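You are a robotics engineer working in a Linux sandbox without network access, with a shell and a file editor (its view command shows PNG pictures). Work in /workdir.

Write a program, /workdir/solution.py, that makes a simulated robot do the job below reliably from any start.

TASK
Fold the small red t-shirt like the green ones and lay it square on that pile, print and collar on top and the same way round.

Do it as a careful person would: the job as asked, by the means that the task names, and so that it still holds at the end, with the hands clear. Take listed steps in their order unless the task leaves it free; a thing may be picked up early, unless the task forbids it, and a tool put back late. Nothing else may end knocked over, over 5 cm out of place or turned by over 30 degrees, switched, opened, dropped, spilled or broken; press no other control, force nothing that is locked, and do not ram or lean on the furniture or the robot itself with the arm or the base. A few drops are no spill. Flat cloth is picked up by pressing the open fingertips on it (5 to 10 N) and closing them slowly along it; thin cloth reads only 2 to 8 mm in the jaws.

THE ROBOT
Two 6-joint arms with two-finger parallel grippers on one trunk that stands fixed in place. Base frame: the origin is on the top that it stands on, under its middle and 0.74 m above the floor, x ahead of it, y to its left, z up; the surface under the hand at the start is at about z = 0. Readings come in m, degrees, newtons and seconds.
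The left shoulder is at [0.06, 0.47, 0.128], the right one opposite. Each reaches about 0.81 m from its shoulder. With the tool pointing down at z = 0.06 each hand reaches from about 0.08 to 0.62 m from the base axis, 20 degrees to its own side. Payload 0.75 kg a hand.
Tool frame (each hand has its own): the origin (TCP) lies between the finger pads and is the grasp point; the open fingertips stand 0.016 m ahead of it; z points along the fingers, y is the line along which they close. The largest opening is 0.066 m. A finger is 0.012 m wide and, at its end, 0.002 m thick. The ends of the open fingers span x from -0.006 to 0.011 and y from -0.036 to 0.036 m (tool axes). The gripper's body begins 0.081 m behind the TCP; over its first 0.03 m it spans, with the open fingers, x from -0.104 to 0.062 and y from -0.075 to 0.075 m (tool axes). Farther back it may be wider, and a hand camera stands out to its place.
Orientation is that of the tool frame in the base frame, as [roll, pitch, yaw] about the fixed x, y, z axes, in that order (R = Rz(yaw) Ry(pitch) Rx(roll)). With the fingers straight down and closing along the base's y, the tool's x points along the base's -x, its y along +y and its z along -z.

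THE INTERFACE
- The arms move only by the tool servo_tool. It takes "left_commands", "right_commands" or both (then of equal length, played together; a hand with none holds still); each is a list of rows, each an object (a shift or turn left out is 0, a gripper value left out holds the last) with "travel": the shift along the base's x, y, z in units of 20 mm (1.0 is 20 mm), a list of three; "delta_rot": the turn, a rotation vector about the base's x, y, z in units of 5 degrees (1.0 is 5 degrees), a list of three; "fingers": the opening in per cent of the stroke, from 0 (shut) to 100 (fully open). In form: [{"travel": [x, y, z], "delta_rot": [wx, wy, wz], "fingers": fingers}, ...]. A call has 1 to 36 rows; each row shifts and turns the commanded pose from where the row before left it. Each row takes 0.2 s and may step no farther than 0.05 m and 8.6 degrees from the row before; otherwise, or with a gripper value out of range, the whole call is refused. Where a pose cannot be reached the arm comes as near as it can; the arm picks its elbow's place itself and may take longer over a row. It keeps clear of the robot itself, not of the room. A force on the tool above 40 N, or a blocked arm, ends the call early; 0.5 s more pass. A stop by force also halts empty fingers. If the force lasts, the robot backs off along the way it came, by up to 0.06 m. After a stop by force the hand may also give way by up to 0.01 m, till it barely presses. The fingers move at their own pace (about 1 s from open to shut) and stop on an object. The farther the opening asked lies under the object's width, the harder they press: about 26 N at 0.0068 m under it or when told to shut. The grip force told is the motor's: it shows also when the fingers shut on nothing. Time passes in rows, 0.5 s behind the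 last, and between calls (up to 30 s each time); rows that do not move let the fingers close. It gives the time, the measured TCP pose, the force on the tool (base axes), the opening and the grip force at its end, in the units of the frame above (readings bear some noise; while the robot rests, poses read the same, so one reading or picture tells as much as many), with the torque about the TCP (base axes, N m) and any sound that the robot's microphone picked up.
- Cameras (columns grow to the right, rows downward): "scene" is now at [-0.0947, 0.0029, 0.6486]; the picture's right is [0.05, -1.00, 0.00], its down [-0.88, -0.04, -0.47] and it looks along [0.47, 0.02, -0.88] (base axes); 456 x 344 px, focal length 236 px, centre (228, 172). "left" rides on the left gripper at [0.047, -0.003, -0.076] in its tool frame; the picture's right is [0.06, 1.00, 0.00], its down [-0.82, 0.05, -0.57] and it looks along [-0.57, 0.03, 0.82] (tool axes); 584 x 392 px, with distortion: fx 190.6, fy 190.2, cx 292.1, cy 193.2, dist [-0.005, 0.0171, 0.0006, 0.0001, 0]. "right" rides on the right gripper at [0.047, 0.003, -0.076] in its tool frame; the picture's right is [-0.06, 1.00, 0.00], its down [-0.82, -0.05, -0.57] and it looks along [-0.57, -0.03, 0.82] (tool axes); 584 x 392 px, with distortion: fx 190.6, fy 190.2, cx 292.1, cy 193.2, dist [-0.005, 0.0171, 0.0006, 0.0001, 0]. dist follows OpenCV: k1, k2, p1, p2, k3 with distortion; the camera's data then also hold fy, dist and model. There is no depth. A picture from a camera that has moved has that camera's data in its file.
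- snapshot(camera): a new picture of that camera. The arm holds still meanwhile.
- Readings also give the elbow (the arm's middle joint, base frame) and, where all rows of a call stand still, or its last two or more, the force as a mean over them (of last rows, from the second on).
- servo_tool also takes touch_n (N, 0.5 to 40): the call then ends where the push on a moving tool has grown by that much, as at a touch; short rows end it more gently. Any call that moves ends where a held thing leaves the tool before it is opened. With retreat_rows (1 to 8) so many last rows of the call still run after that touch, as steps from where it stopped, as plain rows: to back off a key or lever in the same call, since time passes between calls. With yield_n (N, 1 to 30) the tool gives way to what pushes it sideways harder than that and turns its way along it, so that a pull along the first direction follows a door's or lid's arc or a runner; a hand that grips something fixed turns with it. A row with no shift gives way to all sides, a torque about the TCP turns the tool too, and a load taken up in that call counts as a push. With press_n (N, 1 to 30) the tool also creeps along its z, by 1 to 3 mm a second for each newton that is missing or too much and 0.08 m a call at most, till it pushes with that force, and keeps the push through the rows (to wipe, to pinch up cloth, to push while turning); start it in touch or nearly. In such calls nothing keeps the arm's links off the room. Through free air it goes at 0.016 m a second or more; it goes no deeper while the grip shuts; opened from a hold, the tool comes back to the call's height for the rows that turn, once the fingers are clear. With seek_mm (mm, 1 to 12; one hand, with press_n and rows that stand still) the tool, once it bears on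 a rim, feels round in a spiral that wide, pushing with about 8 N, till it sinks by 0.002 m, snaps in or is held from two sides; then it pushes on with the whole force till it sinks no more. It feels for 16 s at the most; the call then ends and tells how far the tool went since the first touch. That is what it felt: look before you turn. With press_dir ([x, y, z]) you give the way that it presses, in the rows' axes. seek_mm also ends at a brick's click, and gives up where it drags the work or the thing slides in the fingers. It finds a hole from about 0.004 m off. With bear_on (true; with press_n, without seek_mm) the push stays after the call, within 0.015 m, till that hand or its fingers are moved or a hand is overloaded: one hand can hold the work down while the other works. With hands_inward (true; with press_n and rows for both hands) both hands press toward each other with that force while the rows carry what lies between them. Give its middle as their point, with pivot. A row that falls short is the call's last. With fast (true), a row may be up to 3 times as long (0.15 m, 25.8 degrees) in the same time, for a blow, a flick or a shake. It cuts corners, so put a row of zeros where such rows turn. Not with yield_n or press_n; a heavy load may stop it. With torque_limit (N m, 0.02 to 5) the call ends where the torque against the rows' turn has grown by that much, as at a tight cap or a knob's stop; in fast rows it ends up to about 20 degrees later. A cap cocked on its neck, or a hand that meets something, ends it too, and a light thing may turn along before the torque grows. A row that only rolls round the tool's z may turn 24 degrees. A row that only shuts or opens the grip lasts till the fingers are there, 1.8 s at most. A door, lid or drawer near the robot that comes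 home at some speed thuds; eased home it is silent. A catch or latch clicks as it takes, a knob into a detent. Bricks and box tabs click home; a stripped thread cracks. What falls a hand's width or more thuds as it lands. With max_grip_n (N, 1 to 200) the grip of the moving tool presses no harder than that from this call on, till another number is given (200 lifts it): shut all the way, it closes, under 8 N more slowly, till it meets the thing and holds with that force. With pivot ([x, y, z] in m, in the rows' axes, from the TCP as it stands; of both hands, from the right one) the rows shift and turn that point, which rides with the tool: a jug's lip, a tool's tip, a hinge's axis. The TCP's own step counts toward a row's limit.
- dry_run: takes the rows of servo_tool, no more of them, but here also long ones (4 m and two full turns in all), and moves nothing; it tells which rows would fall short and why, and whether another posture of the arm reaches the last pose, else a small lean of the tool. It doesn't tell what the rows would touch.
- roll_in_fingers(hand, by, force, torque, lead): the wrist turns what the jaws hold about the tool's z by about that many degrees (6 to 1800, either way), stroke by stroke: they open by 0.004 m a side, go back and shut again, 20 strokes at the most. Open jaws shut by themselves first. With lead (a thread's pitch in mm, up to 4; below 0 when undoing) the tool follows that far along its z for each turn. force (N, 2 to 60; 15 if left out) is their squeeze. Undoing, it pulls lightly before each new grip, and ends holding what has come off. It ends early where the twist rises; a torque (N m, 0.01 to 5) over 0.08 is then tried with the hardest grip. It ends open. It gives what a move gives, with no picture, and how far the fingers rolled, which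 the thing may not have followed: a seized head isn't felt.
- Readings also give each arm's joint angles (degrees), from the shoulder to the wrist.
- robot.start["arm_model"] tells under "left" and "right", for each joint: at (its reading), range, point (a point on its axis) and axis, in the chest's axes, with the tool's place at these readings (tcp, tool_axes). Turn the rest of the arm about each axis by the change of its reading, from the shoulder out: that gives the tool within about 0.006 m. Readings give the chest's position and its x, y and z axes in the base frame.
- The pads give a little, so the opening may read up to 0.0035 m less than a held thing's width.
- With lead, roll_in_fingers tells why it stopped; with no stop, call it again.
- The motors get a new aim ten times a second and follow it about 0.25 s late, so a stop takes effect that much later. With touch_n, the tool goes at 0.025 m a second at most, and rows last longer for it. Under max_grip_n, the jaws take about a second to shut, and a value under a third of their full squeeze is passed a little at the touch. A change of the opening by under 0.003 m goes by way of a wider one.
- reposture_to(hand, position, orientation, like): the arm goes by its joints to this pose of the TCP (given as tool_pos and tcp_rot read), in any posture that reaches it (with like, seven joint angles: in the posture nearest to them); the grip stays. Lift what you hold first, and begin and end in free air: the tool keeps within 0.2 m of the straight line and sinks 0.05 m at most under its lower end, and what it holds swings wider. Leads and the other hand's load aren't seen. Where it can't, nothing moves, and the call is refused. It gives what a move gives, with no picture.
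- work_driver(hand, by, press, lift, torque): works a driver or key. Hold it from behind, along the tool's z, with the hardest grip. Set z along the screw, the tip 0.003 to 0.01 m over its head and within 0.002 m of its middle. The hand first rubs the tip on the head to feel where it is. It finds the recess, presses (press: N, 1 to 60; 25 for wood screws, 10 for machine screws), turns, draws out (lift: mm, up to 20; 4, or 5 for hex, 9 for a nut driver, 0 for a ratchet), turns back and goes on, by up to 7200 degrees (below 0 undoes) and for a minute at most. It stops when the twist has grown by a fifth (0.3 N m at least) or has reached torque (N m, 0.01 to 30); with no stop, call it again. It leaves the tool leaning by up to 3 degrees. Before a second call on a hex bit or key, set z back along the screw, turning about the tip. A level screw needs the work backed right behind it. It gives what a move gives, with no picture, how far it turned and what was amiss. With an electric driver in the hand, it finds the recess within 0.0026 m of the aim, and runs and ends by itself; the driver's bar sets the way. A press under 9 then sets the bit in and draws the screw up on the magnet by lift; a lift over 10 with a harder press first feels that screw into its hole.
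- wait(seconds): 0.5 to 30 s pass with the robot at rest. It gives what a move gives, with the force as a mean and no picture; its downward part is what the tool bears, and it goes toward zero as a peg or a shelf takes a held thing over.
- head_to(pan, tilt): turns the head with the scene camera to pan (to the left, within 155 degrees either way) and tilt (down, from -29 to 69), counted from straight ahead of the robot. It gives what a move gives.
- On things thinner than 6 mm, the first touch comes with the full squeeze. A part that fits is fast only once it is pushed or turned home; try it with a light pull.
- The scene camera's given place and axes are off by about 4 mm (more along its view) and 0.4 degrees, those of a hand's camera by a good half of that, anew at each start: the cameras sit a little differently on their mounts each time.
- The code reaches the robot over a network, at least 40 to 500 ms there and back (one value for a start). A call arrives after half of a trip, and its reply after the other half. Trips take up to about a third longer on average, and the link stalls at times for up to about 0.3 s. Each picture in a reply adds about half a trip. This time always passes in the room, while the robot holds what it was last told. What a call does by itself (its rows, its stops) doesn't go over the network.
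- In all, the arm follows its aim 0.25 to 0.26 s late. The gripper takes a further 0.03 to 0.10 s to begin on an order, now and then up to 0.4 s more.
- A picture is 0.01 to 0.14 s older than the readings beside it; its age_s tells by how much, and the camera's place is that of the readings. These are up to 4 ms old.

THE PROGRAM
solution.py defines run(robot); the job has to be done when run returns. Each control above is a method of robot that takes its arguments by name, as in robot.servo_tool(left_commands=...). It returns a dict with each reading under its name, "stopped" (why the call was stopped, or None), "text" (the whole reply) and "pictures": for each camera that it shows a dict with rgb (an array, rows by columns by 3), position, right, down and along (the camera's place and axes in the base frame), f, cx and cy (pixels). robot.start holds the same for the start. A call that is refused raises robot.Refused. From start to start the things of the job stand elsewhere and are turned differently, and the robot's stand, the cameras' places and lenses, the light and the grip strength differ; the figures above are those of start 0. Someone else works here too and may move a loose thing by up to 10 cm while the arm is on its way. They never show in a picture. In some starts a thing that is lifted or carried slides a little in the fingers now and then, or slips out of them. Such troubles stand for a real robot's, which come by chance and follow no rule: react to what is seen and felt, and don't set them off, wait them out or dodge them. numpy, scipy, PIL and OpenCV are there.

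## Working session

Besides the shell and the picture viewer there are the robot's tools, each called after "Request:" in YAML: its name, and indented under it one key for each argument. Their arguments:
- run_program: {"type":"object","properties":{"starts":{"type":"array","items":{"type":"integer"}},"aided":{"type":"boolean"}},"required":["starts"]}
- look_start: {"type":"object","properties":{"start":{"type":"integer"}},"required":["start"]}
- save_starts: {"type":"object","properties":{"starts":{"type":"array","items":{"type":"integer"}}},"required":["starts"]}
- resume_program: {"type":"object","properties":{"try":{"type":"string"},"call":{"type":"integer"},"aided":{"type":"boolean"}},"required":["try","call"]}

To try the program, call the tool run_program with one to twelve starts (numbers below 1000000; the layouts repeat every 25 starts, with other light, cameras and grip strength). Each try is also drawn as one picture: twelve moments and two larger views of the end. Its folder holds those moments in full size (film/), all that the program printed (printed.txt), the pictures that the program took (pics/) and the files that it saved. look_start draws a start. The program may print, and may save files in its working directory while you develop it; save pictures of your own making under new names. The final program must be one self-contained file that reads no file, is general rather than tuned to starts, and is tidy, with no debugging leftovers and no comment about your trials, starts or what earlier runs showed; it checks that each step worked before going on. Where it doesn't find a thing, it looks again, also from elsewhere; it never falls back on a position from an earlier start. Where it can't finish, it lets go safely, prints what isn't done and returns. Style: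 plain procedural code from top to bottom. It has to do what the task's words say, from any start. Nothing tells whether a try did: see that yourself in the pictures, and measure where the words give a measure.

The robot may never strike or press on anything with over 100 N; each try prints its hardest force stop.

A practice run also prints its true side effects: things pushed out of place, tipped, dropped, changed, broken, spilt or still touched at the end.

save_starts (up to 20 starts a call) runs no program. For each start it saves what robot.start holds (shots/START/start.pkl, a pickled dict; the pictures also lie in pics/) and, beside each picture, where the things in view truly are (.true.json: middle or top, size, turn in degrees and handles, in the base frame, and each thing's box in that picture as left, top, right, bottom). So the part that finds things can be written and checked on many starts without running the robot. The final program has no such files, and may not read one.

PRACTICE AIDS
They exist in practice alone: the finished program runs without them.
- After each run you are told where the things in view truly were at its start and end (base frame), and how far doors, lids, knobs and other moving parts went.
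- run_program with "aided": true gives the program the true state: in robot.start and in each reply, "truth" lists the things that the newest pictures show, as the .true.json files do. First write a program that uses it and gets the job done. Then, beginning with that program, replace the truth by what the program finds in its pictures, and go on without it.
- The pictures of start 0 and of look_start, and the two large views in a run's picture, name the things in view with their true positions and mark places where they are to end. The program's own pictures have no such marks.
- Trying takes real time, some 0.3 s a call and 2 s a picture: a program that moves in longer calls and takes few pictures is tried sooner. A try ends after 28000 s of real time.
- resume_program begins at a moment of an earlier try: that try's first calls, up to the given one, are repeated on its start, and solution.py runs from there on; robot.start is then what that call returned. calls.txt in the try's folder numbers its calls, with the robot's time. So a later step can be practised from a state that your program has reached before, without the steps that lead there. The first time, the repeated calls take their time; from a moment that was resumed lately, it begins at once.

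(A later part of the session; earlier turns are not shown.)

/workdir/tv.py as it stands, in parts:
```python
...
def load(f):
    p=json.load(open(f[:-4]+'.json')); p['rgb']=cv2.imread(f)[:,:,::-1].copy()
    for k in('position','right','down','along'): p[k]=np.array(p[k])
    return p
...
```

```bash
cd /workdir && cat dev/fold.py && cat dev/var.py dev/dbg.py
```

```text
# ---------------------------------------------------------------- handling the cloth

def bearing(vector):
    return np.arctan2(vector[1], vector[0])


def angle_between(first, second):
    return np.arctan2(np.cross(first, second)[2], first @ second)


def yawed(angle):
    return Rotation.from_rotvec(angle * UP)


def outward_of(hand, point):
    return unit(at_height(point - shoulder(hand), 0))


def steps(count):
    return np.linspace(0, 1, count + 1)[1:]


def travel(robot, goals, widths):
    """Take the hands through free air to poses over the cloth."""
    paths = {}
    for hand, (tip, turn) in goals.items():
        paths[hand] = route(hand, state[hand], (at_height(tip, max(tip[2], 0.13)), turn), widths[hand])
        paths[hand].append((tip, within_reach(hand, tip, turn), None))
    if not move(robot, paths):
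        raise RuntimeError("the way to the shirt is blocked")


def softness(hand):
    """How far the hand gives way upward for each newton: the farther out, the softer the arm."""
    return np.sum(at_height(state[hand][0] - shoulder(hand), 0) ** 2) / 330


def bear_down(robot, hands, force):
    """Command the hands lower till each presses with about this force."""
    for _ in range(12):
        missing = {hand: force - state["reading"][hand + "_contact_force"][2] for hand in hands}
        lower = {hand: [(state[hand][0] - np.clip(missing[hand] * softness(hand), 0.001, 0.005) * UP, state[hand][1], None)]
                 for hand in hands if missing[hand] > 0.25 * force}
        if not lower:
            return
        move(robot, lower)


def press(robot, goals, force):
    """Set the fingertips down on the cloth and press."""
    paths = {}
    for hand, (tip, turn) in goals.items():
        lowest = np.abs(turn.as_matrix()[2, :2]) @ (0.008, opening(hand) / 2 + 0.002)
        paths[hand] = [(tip + (lowest + gap) * UP, turn, None) for gap in (0.02, 0.001)]
    move(robot, paths, step=0.015)
    bear_down(robot, goals, force)


def slide(robot, spots, pivot, shift, width=0.008, force=6):
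    """Slide and turn the shirt, with fingertips pressed on it at the given spots."""
    count = 2 + int((np.linalg.norm(shift[:2]) + 0.22 * abs(shift[2])) / 0.025)
    between = np.mean(list(spots.values()), axis=0)
    paths = {}
    for hand, spot in spots.items():
        facing = bearing(outward_of(hand, pivot + at_height(shift, 0) / 2)) - shift[2] / 2
        paths[hand] = []
        for t in np.linspace(0, 1, count + 1):
            point = shifted(spot + 0.025 * min(1, 3 * t) * (spot - between), pivot, t * shift)
            turn = pointing_down(heading(facing + t * shift[2]))
            paths[hand].append((point, within_reach(hand, point + 0.02 * outward_of(hand, point), turn)))
    travel(robot, {hand: (path[0][0] + 0.035 * UP, path[0][1]) for hand, path in paths.items()}, dict.fromkeys(spots, width))
    press(robot, {hand: path[0] for hand, path in paths.items()}, force)
    for hand, path in paths.items():
        paths[hand] = [(at_height(point, state[hand][0][2]), turn, None) for point, turn in path[1:]]
    move(robot, paths, press_n=force - 1, press_dir=[0, 0, -1])
    log("SLID")
    move(robot, {hand: [(state[hand][0] + 0.06 * UP, state[hand][1], None)] for hand in spots}, step=0.025)


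def room_around(picture):
    """A map of distances to whatever is neither bare table nor the red shirt."""
    r, g, b = cv2.split(cv2.GaussianBlur(picture["rgb"].astype(np.float32), (0, 0), 0.8))
    free = from_above(picture, np.minimum(r - 1.15 * b, r - g), 0)
    free = cv2.morphologyEx(free, cv2.MORPH_CLOSE, np.ones((9, 9)))
    return {"distance": CELL * cv2.distanceTransform(free, cv2.DIST_L2, 5)}


def sideways_shift(shirt):
    """The slide that lays the spread shirt across the table where there is room, so that each arm has one end."""
    room = room_around(state["scene"])
    best = None
    for side in (1, -1):
        for offset in np.arange(0.0, 0.125, 0.01):
            shift = at_height(np.array([0.34, side * offset, 0]) - shirt["middle"], angle_between(shirt["along"], heading(side * 1.62)))
            gap = min(distance_to(room, shifted(shirt["outline"], shirt["middle"], part)).min()
                      for part in (0.4 * shift, 0.7 * shift, shift, shift - [0.075, 0, 0]))
            cost = -10 * min(gap, 0.03) + 0.3 * np.linalg.norm(shift[:2]) + 0.05 * abs(shift[2]) + abs(offset - 0.05)
            if best is None or cost < best[0]:
                best = (cost, side, shift, gap)
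    log("sideways", best[1], best[2].round(3), round(best[3], 3))
    return best[1:3]


def grip_at(edge, out, toward):
    """A place on the shirt's edge, the way out of the cloth there, and the way along it that the hand faces."""
    return edge, out, np.cross(UP, out) * np.sign(np.cross(UP, out) @ toward)


def pinch(robot, patch, grips, depth, spread, tilt, locate=hand_error, hover=0.07):
    """Pinch up the shirt's edge at each hand's place. Gives the hands' errors, or None if it did not work."""
    goals, widths, errors = {}, {}, {}
    for hand, (edge, out, facing) in grips.items():
        rim = [(edge_along(patch, edge - 0.06 * out + aside * facing, out) - edge) @ out for aside in (-0.007, 0, 0.006)]
        widths[hand] = min(0.06, 2 * (np.ptp(rim) + depth + 0.007))
        tip = edge + (max(rim) + 0.007 - widths[hand] / 2) * out
        turn = leaned(leaned(pointing_down(facing), -facing, spread), -out, tilt[0])
        goals[hand] = (tip, within_reach(hand, tip, turn, facing))
    travel(robot, {hand: (tip - hover * turn.apply(UP) + 0.002 * spread * grips[hand][2], turn) for hand, (tip, turn) in goals.items()}, widths)
    for hand, (tip, turn) in goals.items():
        found = locate(robot, hand, patch, grips[hand][0])
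        if found is None:
            return None
        errors[hand] = at_height(found[0], 0)
        goals[hand] = (tip - errors[hand], within_reach(hand, tip - errors[hand], found[1].inv() * turn, grips[hand][2]))
    press(robot, goals, P["force"])
    for hand in grips:
        if spread or len(grips) == 1: take_picture(robot, hand)
    closed = 0
    for _ in range(3):
        paths = {hand: [] for hand in grips}
        for hand, (_, out, _) in grips.items():
            sink = widths[hand] / 2 * np.radians(tilt[0] - 2)
            for t in steps(8)[int(8 * closed):]:
                turn = leaned(goals[hand][1], out, (tilt[0] - tilt[1]) * min(1, 1.6 * t))
                paths[hand].append((state[hand][0] - sink * ((1 - closed) ** 2 - (1 - t) ** 2) * UP, turn, (1 - t) * widths[hand]))
        if move(robot, paths, rest=2):
            break
        closed = np.clip(min(1 - opening(hand) / widths[hand] for hand in grips), 0, 0.9)
        bear_down(robot, grips, P["force"])
    for hand in grips:
        if spread or len(grips) == 1: take_picture(robot, hand)
    for hand in grips:
        errors[hand][2] = 0.001 - measured(hand)[0][2]
    log("PINCH", [round(opening(hand) * 1000, 1) for hand in grips], "of", [int(widths[hand] * 1000) for hand in grips])
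    if min(opening(hand) for hand in grips) < 0.0016:
        move(robot, {hand: [(state[hand][0] + rise * UP, state[hand][1], part * widths[hand]) for rise, part in ((0.004, 0.3), (0.008, 0.7), (0.02, 1), (0.05, 1))] for hand in grips})
        return None
    return errors


def let_go(robot, hands, width=0.03):
    """Open about the lower finger, then draw the fingers out along themselves."""
    paths = {}
    for hand in hands:
        tip, turn = state[hand]
        raised = tip + abs(turn.apply([0, 1, 0])[2]) * width / 2 * UP
        paths[hand] = [(tip + t * (raised - tip), turn, t * width) for t in (0.4, 0.8, 1, 1)]
        for back in (0.015, 0.035, 0.06):
            point = raised - back * turn.apply(UP)
            paths[hand].append((point, within_reach(hand, point, turn), None))
    move(robot, paths)


def fold_over(robot, patch, grips, errors, crease, out, height, rise, lay, drift):
    """Carry the pinched edge in an arc over the crease, set it down and let go."""
    shift = track(take_picture(robot, "scene"), patch, crease, out, at_height(0.005 * out, 0))
    crease, out = shifted(crease, crease, shift), yawed(shift[2]).apply(out)
    paths = {}
    for hand, error in errors.items():
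        tip, turn = measured(hand)[0] + error, state[hand][1]
        radius = (tip - crease) @ out
        log("radius", round(radius, 3))
        foot = at_height(tip - radius * out, 0) - error
        facing = grip_at(tip, out, grips[hand][2])[2]
        slant = angle_between(grips[hand][1], out) * (P["unyaw"] if drift else 1)
        excess = max(0, np.degrees(np.arcsin((yawed(slant) * turn).apply(UP) @ facing)) - 4) + (10 if drift else 0)
        paths[hand] = []
        for t in steps(14):
            point = foot + radius * np.cos(t * np.pi) * out + min(1, 1.5 * t) * drift.get(hand, 0)
            point[2] += np.hypot(height * min(1, 2 * t), rise * radius * np.sin(t * np.pi))
            pose = leaned(leaned(yawed(t * slant) * turn, facing, -t * excess), out, t * lay)
            paths[hand].append((point, within_reach(hand, point, pose), None))
    held = move(robot, paths)
    log("HELD", held, [round(opening(hand) * 1000, 1) for hand in paths])
    if drift: take_picture(robot, "scene")
    if not held:
        done = min(np.argmin([np.linalg.norm(goal[0] - state[hand][0]) for goal in path]) for hand, path in paths.items())
        move(robot, {hand: path[done:] if done > 8 else path[done::-1] for hand, path in paths.items()})
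    let_go(robot, grips)


def follow(robot, shirt, out):
    """Look again, and bring the shirt's axes up to date from the side that lies opposite `out`."""
    patch = find_shirt(robot, 0.003)
    guess = sum(((patch["outline"] @ axis).min() - (shirt["outline"] @ axis).min()) * axis for axis in (out, shirt["along"]))
    pivot = shirt["hem"] + shirt["length"] / 2 * shirt["along"] + 0.07 * out
    shift = track(state["scene"], shirt, pivot, out, guess)
    return {**shirt, **patch, "hem": shifted(shirt["hem"], pivot, shift),
            "along": yawed(shift[2]).apply(shirt["along"]), "across": yawed(shift[2]).apply(shirt["across"])}


def lay_sideways(robot):
    """Turn the spread shirt so that one hand has its collar end and the other its hem."""
    for _ in range(5):
        shirt = spread_shirt(find_shirt(robot, 0.002))
        side, shift = sideways_shift(shirt)
        if abs(shift[0]) < 0.025 and abs(shift[1]) < 0.04 and abs(shift[2]) < 0.14:
            brief("flat", shirt)
            return shirt
        along, out = shirt["along"], side * shirt["across"]
        spots = {HAND[side]: shirt["hem"] + 0.35 * along + 0.125 * out, HAND[-side]: shirt["hem"] + 0.045 * along - 0.125 * out}
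        slide(robot, spots, shirt["middle"], shift)
    raise RuntimeError("the shirt does not slide into place")


def fold_side(robot, shirt, side, width, place):
    """Fold one side in, with one hand at the cuff and the other at the hem's corner."""
    collar_side = 1 if shirt["along"][1] > 0 else -1
    biases = [0, 3, -2, 5, 1]
    for _ in range(9):
        hem, along, out = shirt["hem"], shirt["along"], side * shirt["across"]
        middle = hem + shirt["length"] / 2 * along
        sleeve = shirt["outline"][(shirt["outline"] - middle) @ along > 0] - hem
        cuff = np.mean(sleeve[sleeve @ out > (sleeve @ out).max() - 0.006] @ along)
        edges = {HAND[collar_side]: edge_along(shirt, hem + (cuff - 0.005) * along, out),
                 HAND[-collar_side]: edge_along(shirt, hem + 0.025 * along, out)}
        log("SIDE", [int(1000 * (edge - hem) @ out) for edge in edges.values()], middle.round(3), round(np.degrees(bearing(along)), 1))
        behind = np.mean([(hem - edge_along(shirt, middle + end * along, -out)) @ out for end in (-0.15, 0, 0.15)])
        half = width + 0.004 - behind if behind < 0.7 * width else width / 2 + 0.009
        grips = {hand: grip_at(edge, out, outward_of(hand, edge + 0.15 * out))
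                 for hand, edge in edges.items() if (edge - hem) @ out > half + 0.028}
        if not grips:
            return shirt
        if np.linalg.norm((place - middle) * [1, 0.5, 0]) > 0.03:
            spots = {HAND[end * collar_side]: middle + (0.16 * end - 0.015) * along for end in (1, -1)}
            slide(robot, spots, middle, place - middle)
        elif biases:
            errors = pinch(robot, shirt, grips, 0.012, 0, np.add((7, 2.5), biases.pop(0)))
            if errors:
                fold_over(robot, shirt, grips, errors, middle + half * out, out, 0.016, 0.7, 38, {})
        shirt = follow(robot, shirt, out)
    raise RuntimeError("a side of the shirt could not be folded in")


def fold_end(robot, along, length):
    """Turn the collar toward the robot, and fold it over onto the hem."""
    biases = [0, 3, -2, 5, 1]
    for _ in range(9):
        patch = find_shirt(robot, 0.005)
        strip = rectangle(patch, along)
        brief("strip", strip)
        middle, along = strip["middle"], strip["along"]
        if strip["length"] < 1.3 * length:
            return
        shift = at_height(np.array([0.365, 0.0, 0]) - middle, angle_between(along, heading(np.pi)))
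        if abs(shift[0]) > 0.025 or abs(shift[1]) > 0.035 or abs(shift[2]) > 0.14:
            collar_side = 1 if along[1] > 0 else -1
            slide(robot, {HAND[end * collar_side]: middle + end * (strip["length"] / 2 - 0.04) * along for end in (1, -1)}, middle, shift)
            along = heading(np.pi)
        elif biases:
            left = -strip["across"]
            grips = {}
            for hand, side in SIDE.items():
                reach = (patch["outline"] - middle) @ (0.5 * along + 0.87 * side * left)
                corner = patch["outline"][reach > reach.max() - 0.003].mean(axis=0)
                out = yawed(-side * P["yaw"]).apply(along)
                grips[hand] = grip_at(edge_along(patch, corner - P["inward"] * side * left - 0.05 * out, out), out, side * left)
            spread = max(0, 280 * (0.14 - (grips["left"][0] - grips["right"][0]) @ left))
            errors = pinch(robot, patch, grips, P["depth"], spread, np.add(P["endtilt"], biases.pop(0)))
            if errors:
                crease = middle + (strip["length"] / 2 - length - P["over"]) * along
                drift = {hand: (P["apart"] * side - 0.003) * left for hand, side in SIDE.items()}
                fold_over(robot, patch, grips, errors, crease, along, 0.026, P["rise"], P["lay"], drift)
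    raise RuntimeError("the shirt could not be folded in half")


def folded_shirt(picture, roughly, base):
    """The rectangle of the folded red shirt, taken to lie on a surface of the given height."""
    pack = footprint(picture, redness(picture["rgb"]), base + 0.004, base + 0.016)
    return pack and dict(pack, **rectangle(pack, roughly), base=base)


def find_pack(robot, roughly, base):
    return search(robot, "the red shirt", lambda picture: folded_shirt(picture, roughly, base))


def find_pile(robot):
    return search(robot, "the green pile", lambda picture: green_pile(picture, 0.042))


def leading_corner(pack):
    """The corner at the left end of the fold, and the direction from the middle to it."""
    out = unit(pack["width"] * pack["across"] - pack["length"] * pack["along"])
    return edge_along(pack, pack["middle"], out), out


def tow(robot, pack, pile):
    """Pinch a corner of the folded shirt and draw it diagonally onto the pile."""
    corner, out = leading_corner(pack)
    facing = grip_at(corner, out, outward_of("left", corner + 0.15 * out))[2]
    errors = pinch(robot, pack, {"left": (corner, out, facing)}, P["packdepth"], 0, (15, 7), corner_error, 0.04)
    if errors is None:
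        return
    error = errors["left"] + pack["base"] * UP
    grip = at_height(measured("left")[0] + error, 0)
    twist = yawed(angle_between(pack["along"], pile["along"]))
    end = pile["middle"] + twist.apply(grip - pack["middle"])
    ahead = yawed(np.radians(143.5)).apply(pile["along"])
    length = np.clip(np.linalg.norm(end - grip), 0.01, 0.27)
    entry = end - length * ahead
    log("held", (grip - pack["middle"]) @ pack["along"], (grip - pack["middle"]) @ pack["across"])
    upright = yawed(angle_between(out, ahead)) * pointing_down(facing)

    def draw(points):
        path = []
        for point in points:
            rest = min(1, np.linalg.norm(end - point) / 0.27)
            tip = at_height(point, pile["top"] + 0.013 + P["high"] * min(1, rest / P["hold"])) - error
            path.append((tip, within_reach("left", tip, leaned(upright, -ahead, 10 * (1 - rest))), None))
        return move(robot, {"left": path}, step=0.025)

    going = draw([(grip + entry) / 2, entry])
    if going and not pack["base"]:
        now = green_pile(take_picture(robot, "scene"), pile["top"])
        log("pile now", now and (now["middle"] - pile["middle"]).round(3))
    if going and length > 0.06:
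        for part in np.array_split(np.linspace(entry, end - 0.035 * ahead, 13)[1:], 4):
            going = going and draw(part)
            take_picture(robot, "scene")
    for part in (0.7, 1):
        seen = going and folded_shirt(take_picture(robot, "scene"), pile["along"], pile["top"])
        if seen:
            here = at_height(state["left"][0] + error, 0)
            gap = pile["middle"] - 0.004 * pile["across"] - seen["middle"]
            aside = np.cross(UP, ahead)
            skew = angle_between(seen["along"], pile["along"])
            log("gap", round(gap @ ahead, 3), round(gap @ aside, 3), round(np.degrees(skew), 1))
            end = here + np.clip(gap @ ahead, 0, 0.07) * ahead + np.clip(0.6 * gap @ aside + 0.1 * skew, -0.012, 0.012) * aside
            going = draw([here + part * (end - here)])
    if not going and opening("left") > 0.001:
        log("tow stopped")
    let_go(robot, ["left"], 0.035)


def staging(pile):
    """Where the folded shirt waits on the table, off the pile's far right corner, and which way it points."""
    for swing in np.arange(0, -1, -0.02):
        place = pile["middle"] + yawed(swing).apply(0.265 * pile["along"] - 0.22 * pile["across"])
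        if place[0] < 0.6:
            break
    return place, yawed(swing).apply(pile["along"])


def stack(robot):
    """Bring the folded shirt onto the pile and square it up."""
    along = heading(0)
    pile = find_pile(robot)
    nudges = 2
    for _ in range(10):
        pack = find_pack(robot, along, pile["top"])
        if np.linalg.norm(pack["middle"] - pile["middle"]) > 0.24:
            pack, pile = find_pack(robot, along, 0), find_pile(robot)
            brief("pack", pack); brief("pile", pile)
            place, along = staging(pile)
            shift = at_height(place - pack["middle"], angle_between(pack["along"], along))
            if np.linalg.norm(shift[:2]) > 0.025 or abs(shift[2]) > 0.15:
                slide(robot, {"left": pack["middle"] + 0.006 * UP}, pack["middle"], shift, 0.066, 8)
            else:
                tow(robot, pack, pile)
                along = pile["along"]
            continue
        brief("end", pack)
        shift = at_height(pile["middle"] - 0.004 * pile["across"] - pack["middle"], angle_between(pack["along"], pile["along"]))
        off = max(abs(shift @ pile[axis]) for axis in ("along", "across")) + 0.08 * abs(shift[2])
        log("off", shift.round(3), round(off, 3))
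        if off < 0.02 or not nudges:
            inspect(robot, pack)
            return
        if shift @ leading_corner(pack)[1] > 0.03:
            tow(robot, pack, pile)
        else:
            nudges -= 1
            slide(robot, {"left": pack["middle"] + 0.052 * UP}, pack["middle"], shift * [1, 1, 1.5] + at_height(0.012 * unit(shift[:2]), 0), 0.066, 5)
    raise RuntimeError("the folded shirt could not be laid on the pile")


def run(robot):
    state["reading"] = robot.start
    state["shoulder"] = {hand: np.add(robot.start["chest position"], robot.start["arm_model"][hand]["point"][1])
                         for hand in SIDE}
    for hand in SIDE:
        state[hand] = measured(hand)
    variant(robot)
    park(robot)
    if robot.start["clock"] < 1: fold(robot)
    stack(robot)


def fold(robot):
    pile = find_pile(robot)
    brief("pile", pile)
    shirt = lay_sideways(robot)
    near = -1 if shirt["across"][0] > 0 else 1
    aside = (shirt["hem"] + shirt["length"] / 2 * shirt["along"])[1]
    shirt = fold_side(robot, shirt, near, pile["width"], np.array([0.34, aside, 0]))
    shirt = fold_side(robot, shirt, -near, pile["width"], np.array([0.27, aside, 0]))
    fold_end(robot, shirt["along"], pile["length"])


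P={}
def variant(robot):
    k=int(os.getcwd().split('start')[-1])%25
    P.update(force=9,packdepth=0.011,lay=20,unyaw=1.6,rise=0.56,over=0.032,high=0.05,hold=0.42,apart=[0.003,0.008][k%2])
    P.update([dict(yaw=0.8,inward=0,endtilt=(12,5),depth=0.009,unyaw=1.4,over=0.028),dict(yaw=0.35,inward=0.014,endtilt=(8,3),depth=0.012),dict(yaw=0.55,inward=0.007,endtilt=(9.5,3.5),depth=0.011)][k%3])
    log('variant',k,P)
def brief(n,d):
    log(n.upper(),d['middle'][:2].round(3),'ang %.1f'%np.degrees(bearing(d['along'])),{k:round(float(v),3) for k,v in d.items() if np.ndim(v)==0 and k not in('height','top')})
def inspect(robot,pack):
    c=pack['middle']; f=pack['along']
    tip=at_height(c,0.30)+0.02*f
    goal=(tip,within_reach('left',tip,leaned(pointing_down(f),f,-6)))
    move(robot,{'left':route('left',state['left'],goal,0.066)}); take_picture(robot,'left')
    park(robot)


# ---- development only
import os, time, pickle
_log=open('log.txt','w'); _t0=time.time(); _n=[0]; _rec=[]
def log(*a):
    print(*a,file=_log,flush=True)
class _Spy:
    def __init__(s,r): s._r=r; s.start=r.start; s.Refused=r.Refused
    def __getattr__(s,n):
        f=getattr(s._r,n)
        def g(**k):
            r=f(**k); _n[0]+=1
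            ex=[l for l in r['text'].split('\n') if not l.startswith(('left','right','chest','head','clock','taken','stops so'))]
            m='#%d %s t=%s real=%d'%(_n[0],n,r.get('clock'),time.time()-_t0)
            if n=='snapshot':
                m+=' '+k['camera']; _rec.append((_n[0],k['camera'],r['pictures'][k['camera']],{a:b for a,b in state['reading'].items() if a!='pictures'},r.get('truth')))
            for h in SIDE:
                if h+'_commands' in k or k.get('hand')==h:
                    R=Rotation.from_euler('xyz',r[h+'_tcp_rot'],degrees=True); tip=np.array(r[h+'_tool_pos'])+TIP*R.apply(UP)
                    m+=' | %s n=%d tip %s lag %s F %s w %.1f'%(h[0],len(k.get(h+'_commands',[])),np.round(tip*1000).astype(int),np.round((tip-state[h][0])*1000).astype(int),r[h+'_contact_force'],r[h+'_width']*1000)
            log(m,*ex)
            return r
        return g
_run=run
def run(robot):
    log(os.getcwd())
    try: _run(_Spy(robot))
    except Exception:
        import traceback; log(traceback.format_exc()); print(traceback.format_exc()[-300:])
    finally: pickle.dump(_rec,open('rec.pkl','wb'))
```

```bash
cd /workdir && ls; cat sm.sh; sh sm.sh 019 | cut -c1-220 | head -60; python3 ev.py 019 | cut -c1-200
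```

```text
__pycache__
build.sh
cal.py
dev
dump.py
ec.py
ef.py
eg.py
eh.py
ei.py
ej.py
ek.py
el.py
em.py
en.py
ev.py
gv.py
hm.py
hv.py
iv.py
mock.py
mont.py
pics
pl.py
rect.py
runs
rv.py
shots
sm.sh
solution.py
start0
sv.py
t1.py
t2.py
t3.py
t4.py
t5.py
t6.py
tv.py
zv.py
for d in $(ls -d runs/$1_start* | sort -t t -k3 -n); do echo -n "${d##*start} "; grep "^PINCH\|HELD False\|stopped\|Error" $d/log.txt | sed 's/ of .*//; s/PINCH //; s/servo_tool.*stopped/stopped/' | cut -c1-60 | tr '\n' ' '; echo; done
100 [6.1, 2.9] [1.9, 3.5] [1.6, 2.2] [7.0] 
101 [4.2, 3.2] [4.6, 2.4] #63 stopped in row 7 (right hand): the held thing left the t [1.8, 2.1] [7.3] 
102 [2.2, 1.9] [2.4, 2.2] [2.2, 5.3] [7.7] 
103 [2.3, 2.3] [2.7, 2.7] [2.7, 3.0] [6.8] 
104 [2.4, 3.0] [4.1, 3.2] [2.4, 4.9] [7.8] 
105 [4.8, 2.6] [2.9, 2.9] [3.5, 2.2] #97 stopped in row 6 (left hand): the held thing left the to [7.0] 
106 [5.0, 3.2] [5.0, 4.0] #68 stopped in row 7 (right hand): the held thing left the t [2.0, 2.5] [7.5] 
107 [2.3, 2.3] [2.0, 3.1] [4.1, 3.2] [7.0] 
108 [4.4, 2.0] [2.7, 2.4] [4.8, 2.4] [6.8] 
109 [5.6, 2.0] [2.5, 3.4] #65 stopped in row 6 (left hand): the held thing left the to [2.5, 2.2] [6.4] 
110 [2.5, 2.2] [2.5, 2.0] [5.5, 3.0] [6.7] 
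111 [2.2, 3.2] [2.2, 2.2] [4.2, 4.2] [7.4] 
s100 #74  ang  -6.7 L 202 W 189/199 skew -14 neck 188, 18 hem 198,-18 top 46 z 13
s100 #115 ang -18.8 L 208 W 177/194 skew -19 neck 181, 30 hem 201,-33 top 87 z 52 | dang -0.8 near  -4  13 left -21 -15 right  -9 -20 neck -44, 12
s101 #76  ang   2.3 L 208 W 187/178 skew   5 neck 214,  3 hem 183, 12 top 43 z 12
s101 #119 ang  -6.0 L 205 W 182/189 skew  15 neck 212, -2 hem 186,  3 top 77 z 53 | dang  3.0 near  14   9 left  -4  10 right   3  10 neck  -5,  8
s102 #75  ang   3.3 L 193 W 185/178 skew  -8 neck 204, -5 hem 184, 14 top 39 z 13
s102 #117 ang   0.9 L 193 W 182/186 skew -13 neck 203,  4 hem 187, 10 top 79 z 53 | dang -2.1 near   8  15 left   0  -5 right   7  -2 neck -14, -0
s103 #83  ang   4.0 L 194 W 177/194 skew   5 neck 203,  5 hem 193,-15 top 34 z 12
s103 #125 ang   9.9 L 197 W 170/203 skew   1 neck 206, 14 hem 199,-25 top 75 z 52 | dang -2.1 near  -3 -10 left -16  -7 right   2 -21 neck -29, -1
s104 #75  ang  -1.9 L 192 W 196/179 skew   8 neck 204, -3 hem 183,-15 top 37 z 13
s104 #119 ang -16.2 L 191 W 194/195 skew  -4 neck 201, 15 hem 187,-25 top 80 z 52 | dang -4.2 near  13   3 left  -5 -18 right  -9 -23 neck -20, -7
s105 #75  ang  -9.0 L 198 W 174/173 skew  -9 neck 196, -7 hem 188,  2 top 53 z 14
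s105 #120 ang  15.4 L 203 W 166/189 skew   2 neck 198, -8 hem 196,  2 top 82 z 53 | dang  4.4 near   2  12 left -20   7 right   3   8 neck -24, -0
s106 #81  ang  -1.6 L 200 W 184/189 skew -13 neck 192,  9 hem 195,-24 top 40 z 13
s106 #124 ang  -3.8 L 204 W 176/188 skew -15 neck 190, 15 hem 197,-26 top 77 z 53 | dang  0.2 near   6  21 left -14  -7 right  -1  -6 neck -26,  8
s107 #75  ang  -0.7 L 196 W 195/200 skew   7 neck 206,  0 hem 187,-14 top 41 z 12
s107 #118 ang   8.8 L 192 W 194/203 skew  -1 neck 200, 22 hem 192,-25 top 74 z 52 | dang  5.8 near   9  30 left  -7  17 right -11   4 neck -13, 33
s108 #73  ang  -0.1 L 205 W 191/174 skew -13 neck 215,-13 hem 179, 27 top 35 z 12
s108 #116 ang -25.4 L 200 W 190/181 skew  -5 neck 210,-13 hem 183, 24 top 75 z 52 | dang  4.6 near   8  29 left  -5   7 right  -5  15 neck   0, -1
s109 #78  ang   0.7 L 192 W 183/190 skew  -2 neck 203, -8 hem 189, 19 top 49 z 13
s109 #120 ang  -3.3 L 197 W 178/189 skew  -1 neck 205, -6 hem 197, 14 top 79 z 54 | dang -1.3 near   4   2 left -10  -9 right   1 -10 neck -21,-16
s110 #78  ang   0.0 L 190 W 183/185 skew  -1 neck 200, -8 hem 190,  8 top 39 z 14
s110 #122 ang   6.3 L 197 W 181/186 skew  -5 neck 201, -2 hem 196,  4 top 77 z 54 | dang -1.7 near   1   1 left -12 -15 right  -4 -12 neck -27,-16
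s111 #76  ang   6.0 L 186 W 196/198 skew   2 neck 199, -6 hem 185, 11 top 46 z 13
s111 #118 ang -23.9 L 193 W 192/197 skew  -2 neck 200, -3 hem 190,  6 top 74 z 53 | dang  4.1 near  14  29 left -10   7 right -12  -1 neck  -7,  0
```

```bash
cd /workdir && ls runs | wc -l; ls runs/019_start101; cat runs/*/log.txt | grep '^#' | sed -E 's/^#[0-9]+ [a-z_]+ t=[^ ]+ real=[0-9]+//; s/\| [lr] n=[0-9]+ tip \[[^]]*\] lag \[[^]]*\] F \[[^]]*\] w [0-9.-]+//g' | sed -E 's/[0-9.]+/N/g' | cut -c1-160 | sort | uniq -c | sort -rn | head -30
```

```text
117
calls.txt
film
film.png
log.txt
pics
printed.txt
rec.pkl
solution.py
   4021   
   3170  
   2375  scene
   1311  left
    838  right
    126 
     95   stops so far: N, the hardest at N N
     75    stops so far: N, the hardest at N N
     13    stopped in row N (right hand): the held thing left the tool; the commanded pose is now the measured one
      9    stopped in row N (left hand): the held thing left the tool; the commanded pose is now the measured one
      6    stops so far: N, the hardest at N N stopped in row N (left hand): the force on the tool passed its limit at N N (the readings are from after the stop); the c
      5   stopped in row N (left hand): the held thing left the tool; the commanded pose is now the measured one
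      4    stops so far: N, the hardest at N N stopped in row N (right hand): the force on the tool passed its limit at N N (the readings are from after the stop); the 
      1   stops so far: N, the hardest at N N stopped in row N (left hand): the held thing left the tool; the commanded pose is now the measured one
      1    the left forearm leant on something, up to N N
      1    stops so far: N, the hardest at N N stopped in row N (right hand): the held thing left the tool; the commanded pose is now the measured one
      1    stopped in row N (right hand): the force on the tool passed its limit at N N (the readings are from after the stop); the commanded pose is now the measured o
      1    stopped in row N (left hand): the force on the tool passed its limit at N N (the readings are from after the stop); the commanded pose is now the measured on
```

```bash
cd /workdir && for s in 101 105 109; do grep -B3 -A3 "held thing left" runs/019_start$s/log.txt | cut -c1-230; echo; done; grep -h "HELD False" -B1 runs/01[2-9]*/log.txt | cut -c1-260 | head -20; cat ev.py | head -60
```

```text
hand_error right [ 4.8 -0.1 -0.9] [-0.3 -0.7  1.4] 1.0 85 [ 0.7 -0.1]
#61 servo_tool t=112.6 real=484 | l n=6 tip [165  73   8] lag [-2  1 -1] F [-0.1, -0.8, 2.3] w 39.9 | r n=6 tip [162 -75   9] lag [-3  0  0] F [0.5, 1.5, 2.3] w 37.4
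#62 servo_tool t=113.4 real=491 | l n=1 tip [165  72   6] lag [-2  1  0] F [-1.1, -0.7, 8.0] w 39.9 | r n=1 tip [162 -75   7] lag [-3  0  2] F [-0.9, -1.1, 9.5] w 37.8
#63 servo_tool t=115.8 real=515 | l n=10 tip [165  72   4] lag [-2  0  1] F [-0.9, 1.7, 3.5] w 5.6 | r n=10 tip [164 -75   7] lag [-1  0  3] F [-0.1, 0.6, 5.6] w 4.9 stopped in row 7 (right hand): the held thing left the tool; the
#64 servo_tool t=117.1 real=527 | l n=1 tip [166  70   4] lag [ 0 -2  3] F [-0.4, -0.1, 3.2] w 5.6 | r n=1 tip [164 -74   7] lag [0 0 2] F [0.0, 1.1, 4.3] w 4.9
#65 servo_tool t=118.4 real=539 | l n=1 tip [166  69   4] lag [ 1 -3  6] F [0.5, -0.4, 4.4] w 1.8 | r n=1 tip [164 -73   7] lag [0 1 4] F [0.5, 1.2, 5.8] w 4.9
#66 servo_tool t=119.2 real=545 | l n=1 tip [166  69   4] lag [ 0 -3  8] F [-1.5, -0.2, 6.9] w 5.3 | r n=1 tip [165 -72   7] lag [1 2 6] F [0.0, -0.6, 6.4] w 4.9

#94 servo_tool t=164.5 real=808 | l n=1 tip [483 418   8] lag [-1 -1 -2] F [0.5, -1.5, 2.1] w 49.9
#95 servo_tool t=165.4 real=819 | l n=1 tip [483 418   7] lag [-1 -1  0] F [-2.8, 0.2, 10.7] w 50.2
#96 snapshot t=None real=822 left
#97 servo_tool t=167.8 real=850 | l n=10 tip [488 417   6] lag [ 4 -1  5] F [1.7, -0.9, 4.4] w 12.8 stopped in row 6 (left hand): the held thing left the tool; the commanded pose is now the measured one
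#98 servo_tool t=168.7 real=861 | l n=1 tip [489 417   6] lag [ 1 -1  2] F [1.1, 0.3, 5.3] w 12.8
#99 servo_tool t=169.7 real=873 | l n=1 tip [490 417   5] lag [ 1 -1  4] F [0.2, 0.1, 9.1] w 12.8
#100 servo_tool t=176.6 real=958 | l n=5 tip [490 416   7] lag [ 2 -1  6] F [-2.1, 0.3, 4.0] w 7.0

#62 servo_tool t=115.1 real=477 | l n=6 tip [163  79  10] lag [-2  1 -1] F [0.4, -0.9, 1.9] w 37.5 | r n=6 tip [164 -80  10] lag [-1 -2 -1] F [-0.2, 0.2, 2.2] w 39.8
#63 servo_tool t=116.0 real=485 | l n=1 tip [163  79   6] lag [-2  0 -2] F [1.1, -1.8, 1.0] w 37.5 | r n=1 tip [164 -79   7] lag [-1 -2 -1] F [-0.7, 0.9, 2.2] w 39.8
#64 servo_tool t=116.8 real=491 | l n=1 tip [163  79   5] lag [-2  0  2] F [-2.4, 4.3, 13.9] w 38.1 | r n=1 tip [164 -79   5] lag [-1 -2  1] F [0.4, -1.9, 10.9] w 40.0
#65 servo_tool t=118.9 real=511 | l n=10 tip [164  78   3] lag [-2 -1  3] F [-1.3, 0.7, 4.4] w 12.9 | r n=10 tip [165 -78   3] lag [0 0 2] F [-0.3, 1.3, 2.6] w 12.0 stopped in row 6 (left hand): the held thing left the tool; the c
#66 servo_tool t=120.2 real=524 | l n=1 tip [164  77   3] lag [ 0 -1  3] F [0.6, 0.6, 4.2] w 8.1 | r n=1 tip [165 -77   3] lag [0 1 3] F [-0.4, -0.5, 4.9] w 10.4
#67 servo_tool t=121.2 real=535 | l n=1 tip [164  75   4] lag [ 1 -2  5] F [0.2, 0.5, 4.7] w 7.8 | r n=1 tip [166 -76   3] lag [1 2 5] F [-1.5, -0.8, 3.2] w 10.4
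#68 servo_tool t=122.1 real=545 | l n=1 tip [164  74   3] lag [ 1 -4  7] F [0.3, -0.3, 5.9] w 7.8 | r n=1 tip [166 -74   3] lag [1 4 8] F [-0.4, -0.5, 8.1] w 10.4

#27 servo_tool t=50.0 real=310 | l n=14 tip [457 139   9] lag [110   3  -6] F [-4.3, 3.8, 0.3] w 2.9 | r n=14 tip [ 536 -167   37] lag [270 -10  13] F [-4.8, -2.8, -0.8] w 0.8 stopped in row 4 (right hand): the held thing left the tool; the commanded pose is n
HELD False [0.8, 2.9]
--
#71 servo_tool t=134.9 real=898 | l n=18 tip [189  68  39] lag [-419   -8   11] F [-0.1, -2.5, 1.6] w 2.0 | r n=18 tip [189 -79  39] lag [-420   -5   12] F [-1.9, 1.7, 1.0] w 0.8 stopped in row 4 (right hand): the held thing left the tool; the commanded pose i
HELD False [2.0, 0.8]
--
#131 servo_tool t=219.7 real=1364 | l n=20 tip [173  52  32] lag [-402   16    4] F [-0.1, 0.6, 2.5] w 3.9 | r n=20 tip [145 -60  35] lag [-455   25    9] F [-0.5, 1.9, 2.2] w 0.8 stopped in row 4 (right hand): the held thing left the tool; the commanded pose 
HELD False [3.9, 0.8]
--
#89 servo_tool t=140.2 real=939 | l n=20 tip [260  45  86] lag [-375   13   60] F [0.8, -5.3, -1.2] w 2.3 | r n=20 tip [250 -44  89] lag [-383   17   62] F [1.4, 6.0, -0.8] w 0.0 stopped in row 6 (right hand): the held thing left the tool; the commanded pose i
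HELD False [2.3, 0.0]
# ev.py RUN [all]: true shape of the pack (mm) through a run
import sys,glob,pickle,numpy as np
def shape(T,g=None):
    r=[t for t in T if 'red' in t['name']]
    if not r or r[0]['lies_open']>0.4: return None
    r=r[0]; C=np.array(r['corners'])[:,:2]; n=np.array(r['neck'][:2]); m=C.mean(0)
    a=(n-m)/np.linalg.norm(n-m); c=np.array([-a[1],a[0]])
    Q=[C[np.argmax((C-m)@(u*a+v*c))] for u,v in((-1,1),(-1,-1),(1,-1),(1,1))]  # NL NR FR FL
    a=Q[2]+Q[3]-Q[0]-Q[1]; L=np.linalg.norm(a)/2; a/=2*L; c=np.array([-a[1],a[0]])
    H=np.array(r['own_corners'])[:2,:2]; near=(Q[0]+Q[1])/2
    s='ang %5.1f L %3.0f W %3.0f/%3.0f skew %3.0f neck %3.0f,%3.0f hem %3.0f,%3.0f top %2.0f z %2.0f'%(np.degrees(np.arctan2(a[1],a[0])),*(1e3*np.array([L,(Q[0]-Q[1])@c,(Q[3]-Q[2])@c,(Q[0]-Q[1])@a,(n-near)@a,(n-m)@c,(H.mean(0)-near)@a,(H.mean(0)-n)@c,r['top_z'],r['centre'][2]])))
    if g and r['centre'][2]>0.04:
        y=np.radians(g['yaw']+90); ga=np.array([np.cos(y),np.sin(y)]); gc=np.array([-ga[1],ga[0]]); o=np.array(g['centre'][:2])
        s+=' | dang %4.1f near %3.0f %3.0f left %3.0f %3.0f right %3.0f %3.0f neck %3.0f,%3.0f'%(np.degrees(np.arctan2(a@gc,a@ga)),*(1e3*np.array([(Q[0]-o)@ga+.1145,(Q[1]-o)@ga+.1145,(Q[0]-o)@gc-.0945,(Q[3]-o)@gc-.0945,(Q[1]-o)@gc+.0945,(Q[2]-o)@gc+.0945,(n-o)@ga-.1145,(n-o)@gc])))
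    return s
if __name__=='__main__':
  for d in sorted(glob.glob(f'runs/{sys.argv[1]}_start*'),key=lambda s:int(s.split('start')[-1])):
    R=pickle.load(open(d+'/rec.pkl','rb')); g=g0=None; out=[]
    for r in R:
        if r[1]!='scene' or not r[4]: continue
        G=[t for t in r[4] if 'green' in t['name'] and t['centre'][2]>0.025]
        if G: g=G[0]; g0=g0 or g
        s=shape(r[4],g)
        if s and r[3]['left_tool_pos'][2]>0.27 and not (out and out[-1][1][:50]==s[:50]): out.append((r[0],s))
    for n,s in (out if len(sys.argv)>2 else out[:1]+out[1:][-1:]): print('s%-2s #%-3d'%(d.split('start')[-1],n),s)
    if g and np.abs(np.subtract(g['centre'],g0['centre'])).max()>0.002: print('   GREEN MOVED',np.subtract(g['centre'],g0['centre']).round(3),g['yaw']-g0['yaw'])
```

```bash
cd /workdir && python3 - <<'E'
import pickle
for s in (107,104):
    R=pickle.load(open(f'runs/019_start{s}/rec.pkl','rb'))
    T=[r for r in R if r[1]=='scene'][-1][4]
    for t in T: print(str(t)[:700])
    print()
E
cat runs/019_start107/printed.txt | cut -c1-400; cat iv.py; cat mock.py
```

```text
{'name': 'small red t-shirt', 'centre': [0.288, 0.638, 0.052], 'corners': [[0.183, 0.716, 0.058], [0.214, 0.524, 0.057], [0.404, 0.549, 0.043], [0.373, 0.75, 0.035]], 'top_z': 0.074, 'own_corners': [[0.384, 0.702, 0.049], [0.394, 0.59, 0.053], [0.319, 0.674, 0.052], [0.28, 0.603, 0.051]], 'lies_open': 0.29, 'neck': [0.393, 0.672, 0.049]}
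{'name': 'blue work shorts', 'centre': [0.325, -0.328, 0.027], 'corners': [[0.174, -0.326, 0.021], [0.344, -0.484, 0.014], [0.486, -0.223, 0.006], [0.393, -0.175, 0.002]], 'top_z': 0.086, 'own_corners': [[0.363, -0.285, 0.002], [0.236, -0.29, 0.001], [0.295, -0.288, 0.013], [0.325, -0.239, 0.001]], 'lies_open': 0.24, 'neck': [0.184, -0.304, 0.034]}
{'name': 'folded green t-shirt', 'centre': [0.293, 0.634, 0.031], 'size': [0.189, 0.229, 0.021], 'yaw': -87.0, 'tilt': 0, 'foot_top_z': [0.021, 0.042]}
{'name': 'folded green t-shirt', 'centre': [0.306, 0.639, 0.01], 'size': [0.189, 0.229, 0.021], 'yaw': -89.0, 'tilt': 0, 'foot_top_z': [-0.002, 0.022]}

{'name': 'small red t-shirt', 'centre': [0.245, 0.633, 0.052], 'corners': [[0.13, 0.561, 0.049], [0.31, 0.508, 0.031], [0.366, 0.695, 0.064], [0.18, 0.748, 0.071]], 'top_z': 0.08, 'own_corners': [[0.347, 0.637, 0.052], [0.316, 0.549, 0.051], [0.282, 0.647, 0.051], [0.244, 0.586, 0.047]], 'lies_open': 0.29, 'neck': [0.352, 0.613, 0.044]}
{'name': 'blue work shorts', 'centre': [0.325, -0.328, 0.027], 'corners': [[0.174, -0.326, 0.021], [0.344, -0.484, 0.014], [0.486, -0.223, 0.006], [0.393, -0.175, 0.002]], 'top_z': 0.086, 'own_corners': [[0.363, -0.285, 0.002], [0.236, -0.29, 0.001], [0.295, -0.288, 0.013], [0.325, -0.239, 0.001]], 'lies_open': 0.24, 'neck': [0.184, -0.304, 0.034]}
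{'name': 'folded green t-shirt', 'centre': [0.261, 0.639, 0.031], 'size': [0.189, 0.229, 0.021], 'yaw': -102.0, 'tilt': 0, 'foot_top_z': [0.021, 0.042]}
{'name': 'folded green t-shirt', 'centre': [0.27, 0.637, 0.01], 'size': [0.189, 0.229, 0.021], 'yaw': -104.0, 'tilt': 0, 'foot_top_z': [-0.002, 0.022]}

# iv.py cols RUN [starts]: last left-hand picture (inspection), rectified from above
import sys,glob,pickle,cv2,numpy as np
n=int(sys.argv[1]); ims=[]; W=1600//n; S=0.30
for run in sys.argv[2].split(','):
 for d in sorted(glob.glob(f'runs/{run}_start*'),key=lambda s:int(s.split('start')[-1])):
    s=d.split('start')[-1]
    if len(sys.argv)>3 and s not in sys.argv[3:]: continue
    R=pickle.load(open(d+'/rec.pkl','rb')); p=[r for r in R if r[1]=='left'][-1][2]
    K=np.array([[p['f'],0,p['cx']],[0,p['fy'],p['cy']],[0,0,1]]); M=np.array([p['right'],p['down'],p['along']]); o=np.array(p['position'])
    f=p['rgb'].astype(float); m=np.argwhere((f[...,0]-2*f[...,1]+np.minimum(f[...,1],f[...,2]))/(f[...,0]+15)>0.3)[:,::-1]
    ray=np.c_[(m-K[:2,2])/p['f'],np.ones(len(m))]@M; q=o+ray*(0.06-o[2])/ray[:,2:]; c=np.percentile(q,[1,99],axis=0).mean(0)
    gc=np.array([*M[0][:2],0]); gc/=np.linalg.norm(gc); gc*=np.sign(gc[1]); ga=np.cross(gc,[0,0,1])
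    t=np.linspace(S/2,-S/2,W); P=(c+t[:,None,None]*ga+t[None,:,None]*gc-o)@M.T
    uv=(P[...,:2]/P[...,2:]*p['f']+K[:2,2]).astype(np.float32); i=cv2.remap(p['rgb'],uv,None,cv2.INTER_CUBIC)[:,:,::-1]
    i=np.clip(i*(190/np.percentile(i[...,2],75)),0,255).astype(np.uint8); cv2.putText(i,'s'+s,(5,16),0,0.5,(255,0,0),1); ims.append(i)
while len(ims)%n: ims.append(ims[0]*0)
cv2.imwrite('/workdir/pics/m.png',np.vstack([np.hstack(ims[i:i+n]) for i in range(0,len(ims),n)]))
# exercise the code paths with recorded pictures and an ideal arm
import os,sys,pickle,numpy as np,traceback
os.chdir('/tmp/m_start1'); sys.path.insert(0,'/workdir')
import solution as S
from scipy.spatial.transform import Rotation as Ro
class M:
    Refused=KeyError
    def __init__(s,run,k):
        s.R={r[0]:r for r in pickle.load(open(f'/workdir/runs/{run}_start{k}/rec.pkl','rb'))}
        s.start=pickle.load(open(f'/workdir/shots/{k}/start.pkl','rb')); s.r={k:v for k,v in s.start.items()}; s.r['stopped']=None; s.r['text']=''; s.seq=[]
    def servo_tool(s,**k):
        for h in S.SIDE:
            for row in k.get(h+'_commands',[]):
                t=np.array(row.get('travel',[0,0,0]))*.02; w=np.array(row.get('delta_rot',[0,0,0]))*5
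                assert np.linalg.norm(t)<=.05 and np.linalg.norm(w)<=8.6
                s.r[h+'_tool_pos']=list(s.r[h+'_tool_pos']+t); s.r[h+'_tcp_rot']=list((Ro.from_rotvec(w,degrees=True)*Ro.from_euler('xyz',s.r[h+'_tcp_rot'],degrees=True)).as_euler('xyz',degrees=True))
                if 'fingers' in row: s.r[h+'_width']=max(.002,row['fingers']*.00066)
            s.r[h+'_contact_force']=[0,0,round(max(0,(0.02-s.r[h+'_tool_pos'][2])*1500),1)]
        return dict(s.r)
    def reposture_to(s,hand,position,orientation,like): s.r[hand+'_tool_pos']=position; s.r[hand+'_tcp_rot']=orientation; return dict(s.r)
    def head_to(s,pan,tilt): s.r['head pan, tilt']=[pan,tilt]; return dict(s.r)
    def snapshot(s,camera):
        if camera=='scene' and s.r['left_tool_pos'][2]>.27 and s.seq: s.cur=s.seq.pop(0)
        return {'text':'','pictures':{camera:s.R[s.cur][2]}}
def setup(run,k):
    m=M(run,k); r=S._Spy(m); S.state['reading']=m.start
    S.state['shoulder']={h:np.add(m.start['chest position'],m.start['arm_model'][h]['point'][1]) for h in S.SIDE}
    for h in S.SIDE: S.state[h]=S.measured(h)
    S.variant(r); S.hand_error=lambda *a:(np.zeros(3),Ro.identity()); S.park(r)
    return m,r
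def t(f):
    try: return f()
    except Exception: print(traceback.format_exc()[-500:])
if __name__=='__main__':
    m,r=setup('013',5); S.corner_error=S.hand_error; S.pinch.__defaults__=(S.hand_error,0.07)
    k=[k for k,v in m.R.items() if v[1]=='scene' and v[3]['left_tool_pos'][2]>0.27]; print(k)
    m.seq=k[1:3]; sh=t(lambda:S.lay_sideways(r))
    m.seq=[k[3]]*3; t(lambda:S.fold_side(r,sh,-1 if sh['across'][0]>0 else 1,0.18,sh['hem']+sh['length']/2*sh['along']))
    m.seq=k[6:9]; t(lambda:S.fold_end(r,sh['along'],0.21))
    m.seq=[106]; t(lambda:S.tow(r,S.find_pack(r,S.heading(0),0),S.find_pile(r)))
```

```bash
cd /workdir && for d in runs/01[5-9]_start*; do n=$(grep -c "^off" $d/log.txt); if [ $n -gt 1 ]; then echo -n "${d#runs/} "; grep "^off" $d/log.txt | tr '\n' ' '; echo; fi; done; echo; for d in runs/019_start*; do echo -n "${d##*start} "; grep "^gap\|^off\|^END" $d/log.txt | sed "s/, 'base.*//" | tr '\n' ' '; echo; done
```

```text
018_start77 off [-0.006 -0.009 -0.169] 0.022 off [ 0.005  0.002 -0.039] 0.008 
018_start82 off [0.002 0.011 0.158] 0.024 off [-0.     0.007  0.153] 0.02 

100 gap 0.034 -0.01 12.2 gap 0.014 -0.013 8.0 END [0.385 0.413] ang -23.6 {'length': 0.216, 'width': 0.213 off [0.013 0.009 0.087] 0.02 
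101 gap 0.016 0.011 -1.9 gap 0.007 0.009 -5.5 END [0.32 0.44] ang -10.5 {'length': 0.22, 'width': 0.212 off [-0.007 -0.009 -0.003] 0.01 
102 gap 0.018 0.005 -1.6 gap 0.01 0.004 -4.0 END [0.309 0.416] ang 4.2 {'length': 0.216, 'width': 0.204 off [-0.003 -0.004 -0.024] 0.006 
103 gap 0.029 -0.01 14.1 gap 0.012 -0.012 8.2 END [0.282 0.607] ang 6.2 {'length': 0.216, 'width': 0.21 off [0.008 0.011 0.093] 0.017 
104 gap 0.038 -0.015 6.3 gap 0.018 -0.016 -0.1 END [0.25  0.627] ang -16.8 {'length': 0.212, 'width': 0.23 off [0.008 0.008 0.081] 0.016 
105 gap 0.03 0.011 1.6 gap 0.012 0.009 -3.6 END [0.293 0.529] ang 12.8 {'length': 0.209, 'width': 0.202 off [-0.001 -0.005 -0.052] 0.009 
106 gap 0.027 0.002 2.1 gap 0.012 0.001 -1.8 END [0.316 0.421] ang -4.1 {'length': 0.198, 'width': 0.211 off [-0.001  0.    -0.015] 0.003 
107 gap 0.029 0.015 -1.5 gap 0.008 0.012 -6.1 END [0.303 0.646] ang 8.1 {'length': 0.226, 'width': 0.216 off [-0.008 -0.008 -0.104] 0.016 
108 gap 0.037 0.005 0.5 gap 0.019 0.007 -2.9 END [0.311 0.406] ang -27.1 {'length': 0.221, 'width': 0.205 off [-0.008 -0.003 -0.073] 0.012 
109 gap 0.025 -0.003 1.4 gap 0.012 -0.001 -1.7 END [0.306 0.32 ] ang -2.5 {'length': 0.215, 'width': 0.195 off [-0.     0.     0.013] 0.001 
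110 gap 0.029 -0.008 5.8 gap 0.012 -0.008 2.8 END [0.364 0.43 ] ang 4.2 {'length': 0.212, 'width': 0.194 off [0.004 0.006 0.043] 0.009 
111 gap 0.032 -0.002 -6.4 gap 0.011 0.008 -4.0 END [0.394 0.423] ang -24.2 {'length': 0.202, 'width': 0.209 off [-0.009 -0.002 -0.091] 0.014 grep: runs/016_start50/log.txt: No such file or directory
bash: [: -gt: unary operator expected
grep: runs/017_start50/log.txt: No such file or directory
bash: [: -gt: unary operator expected
```

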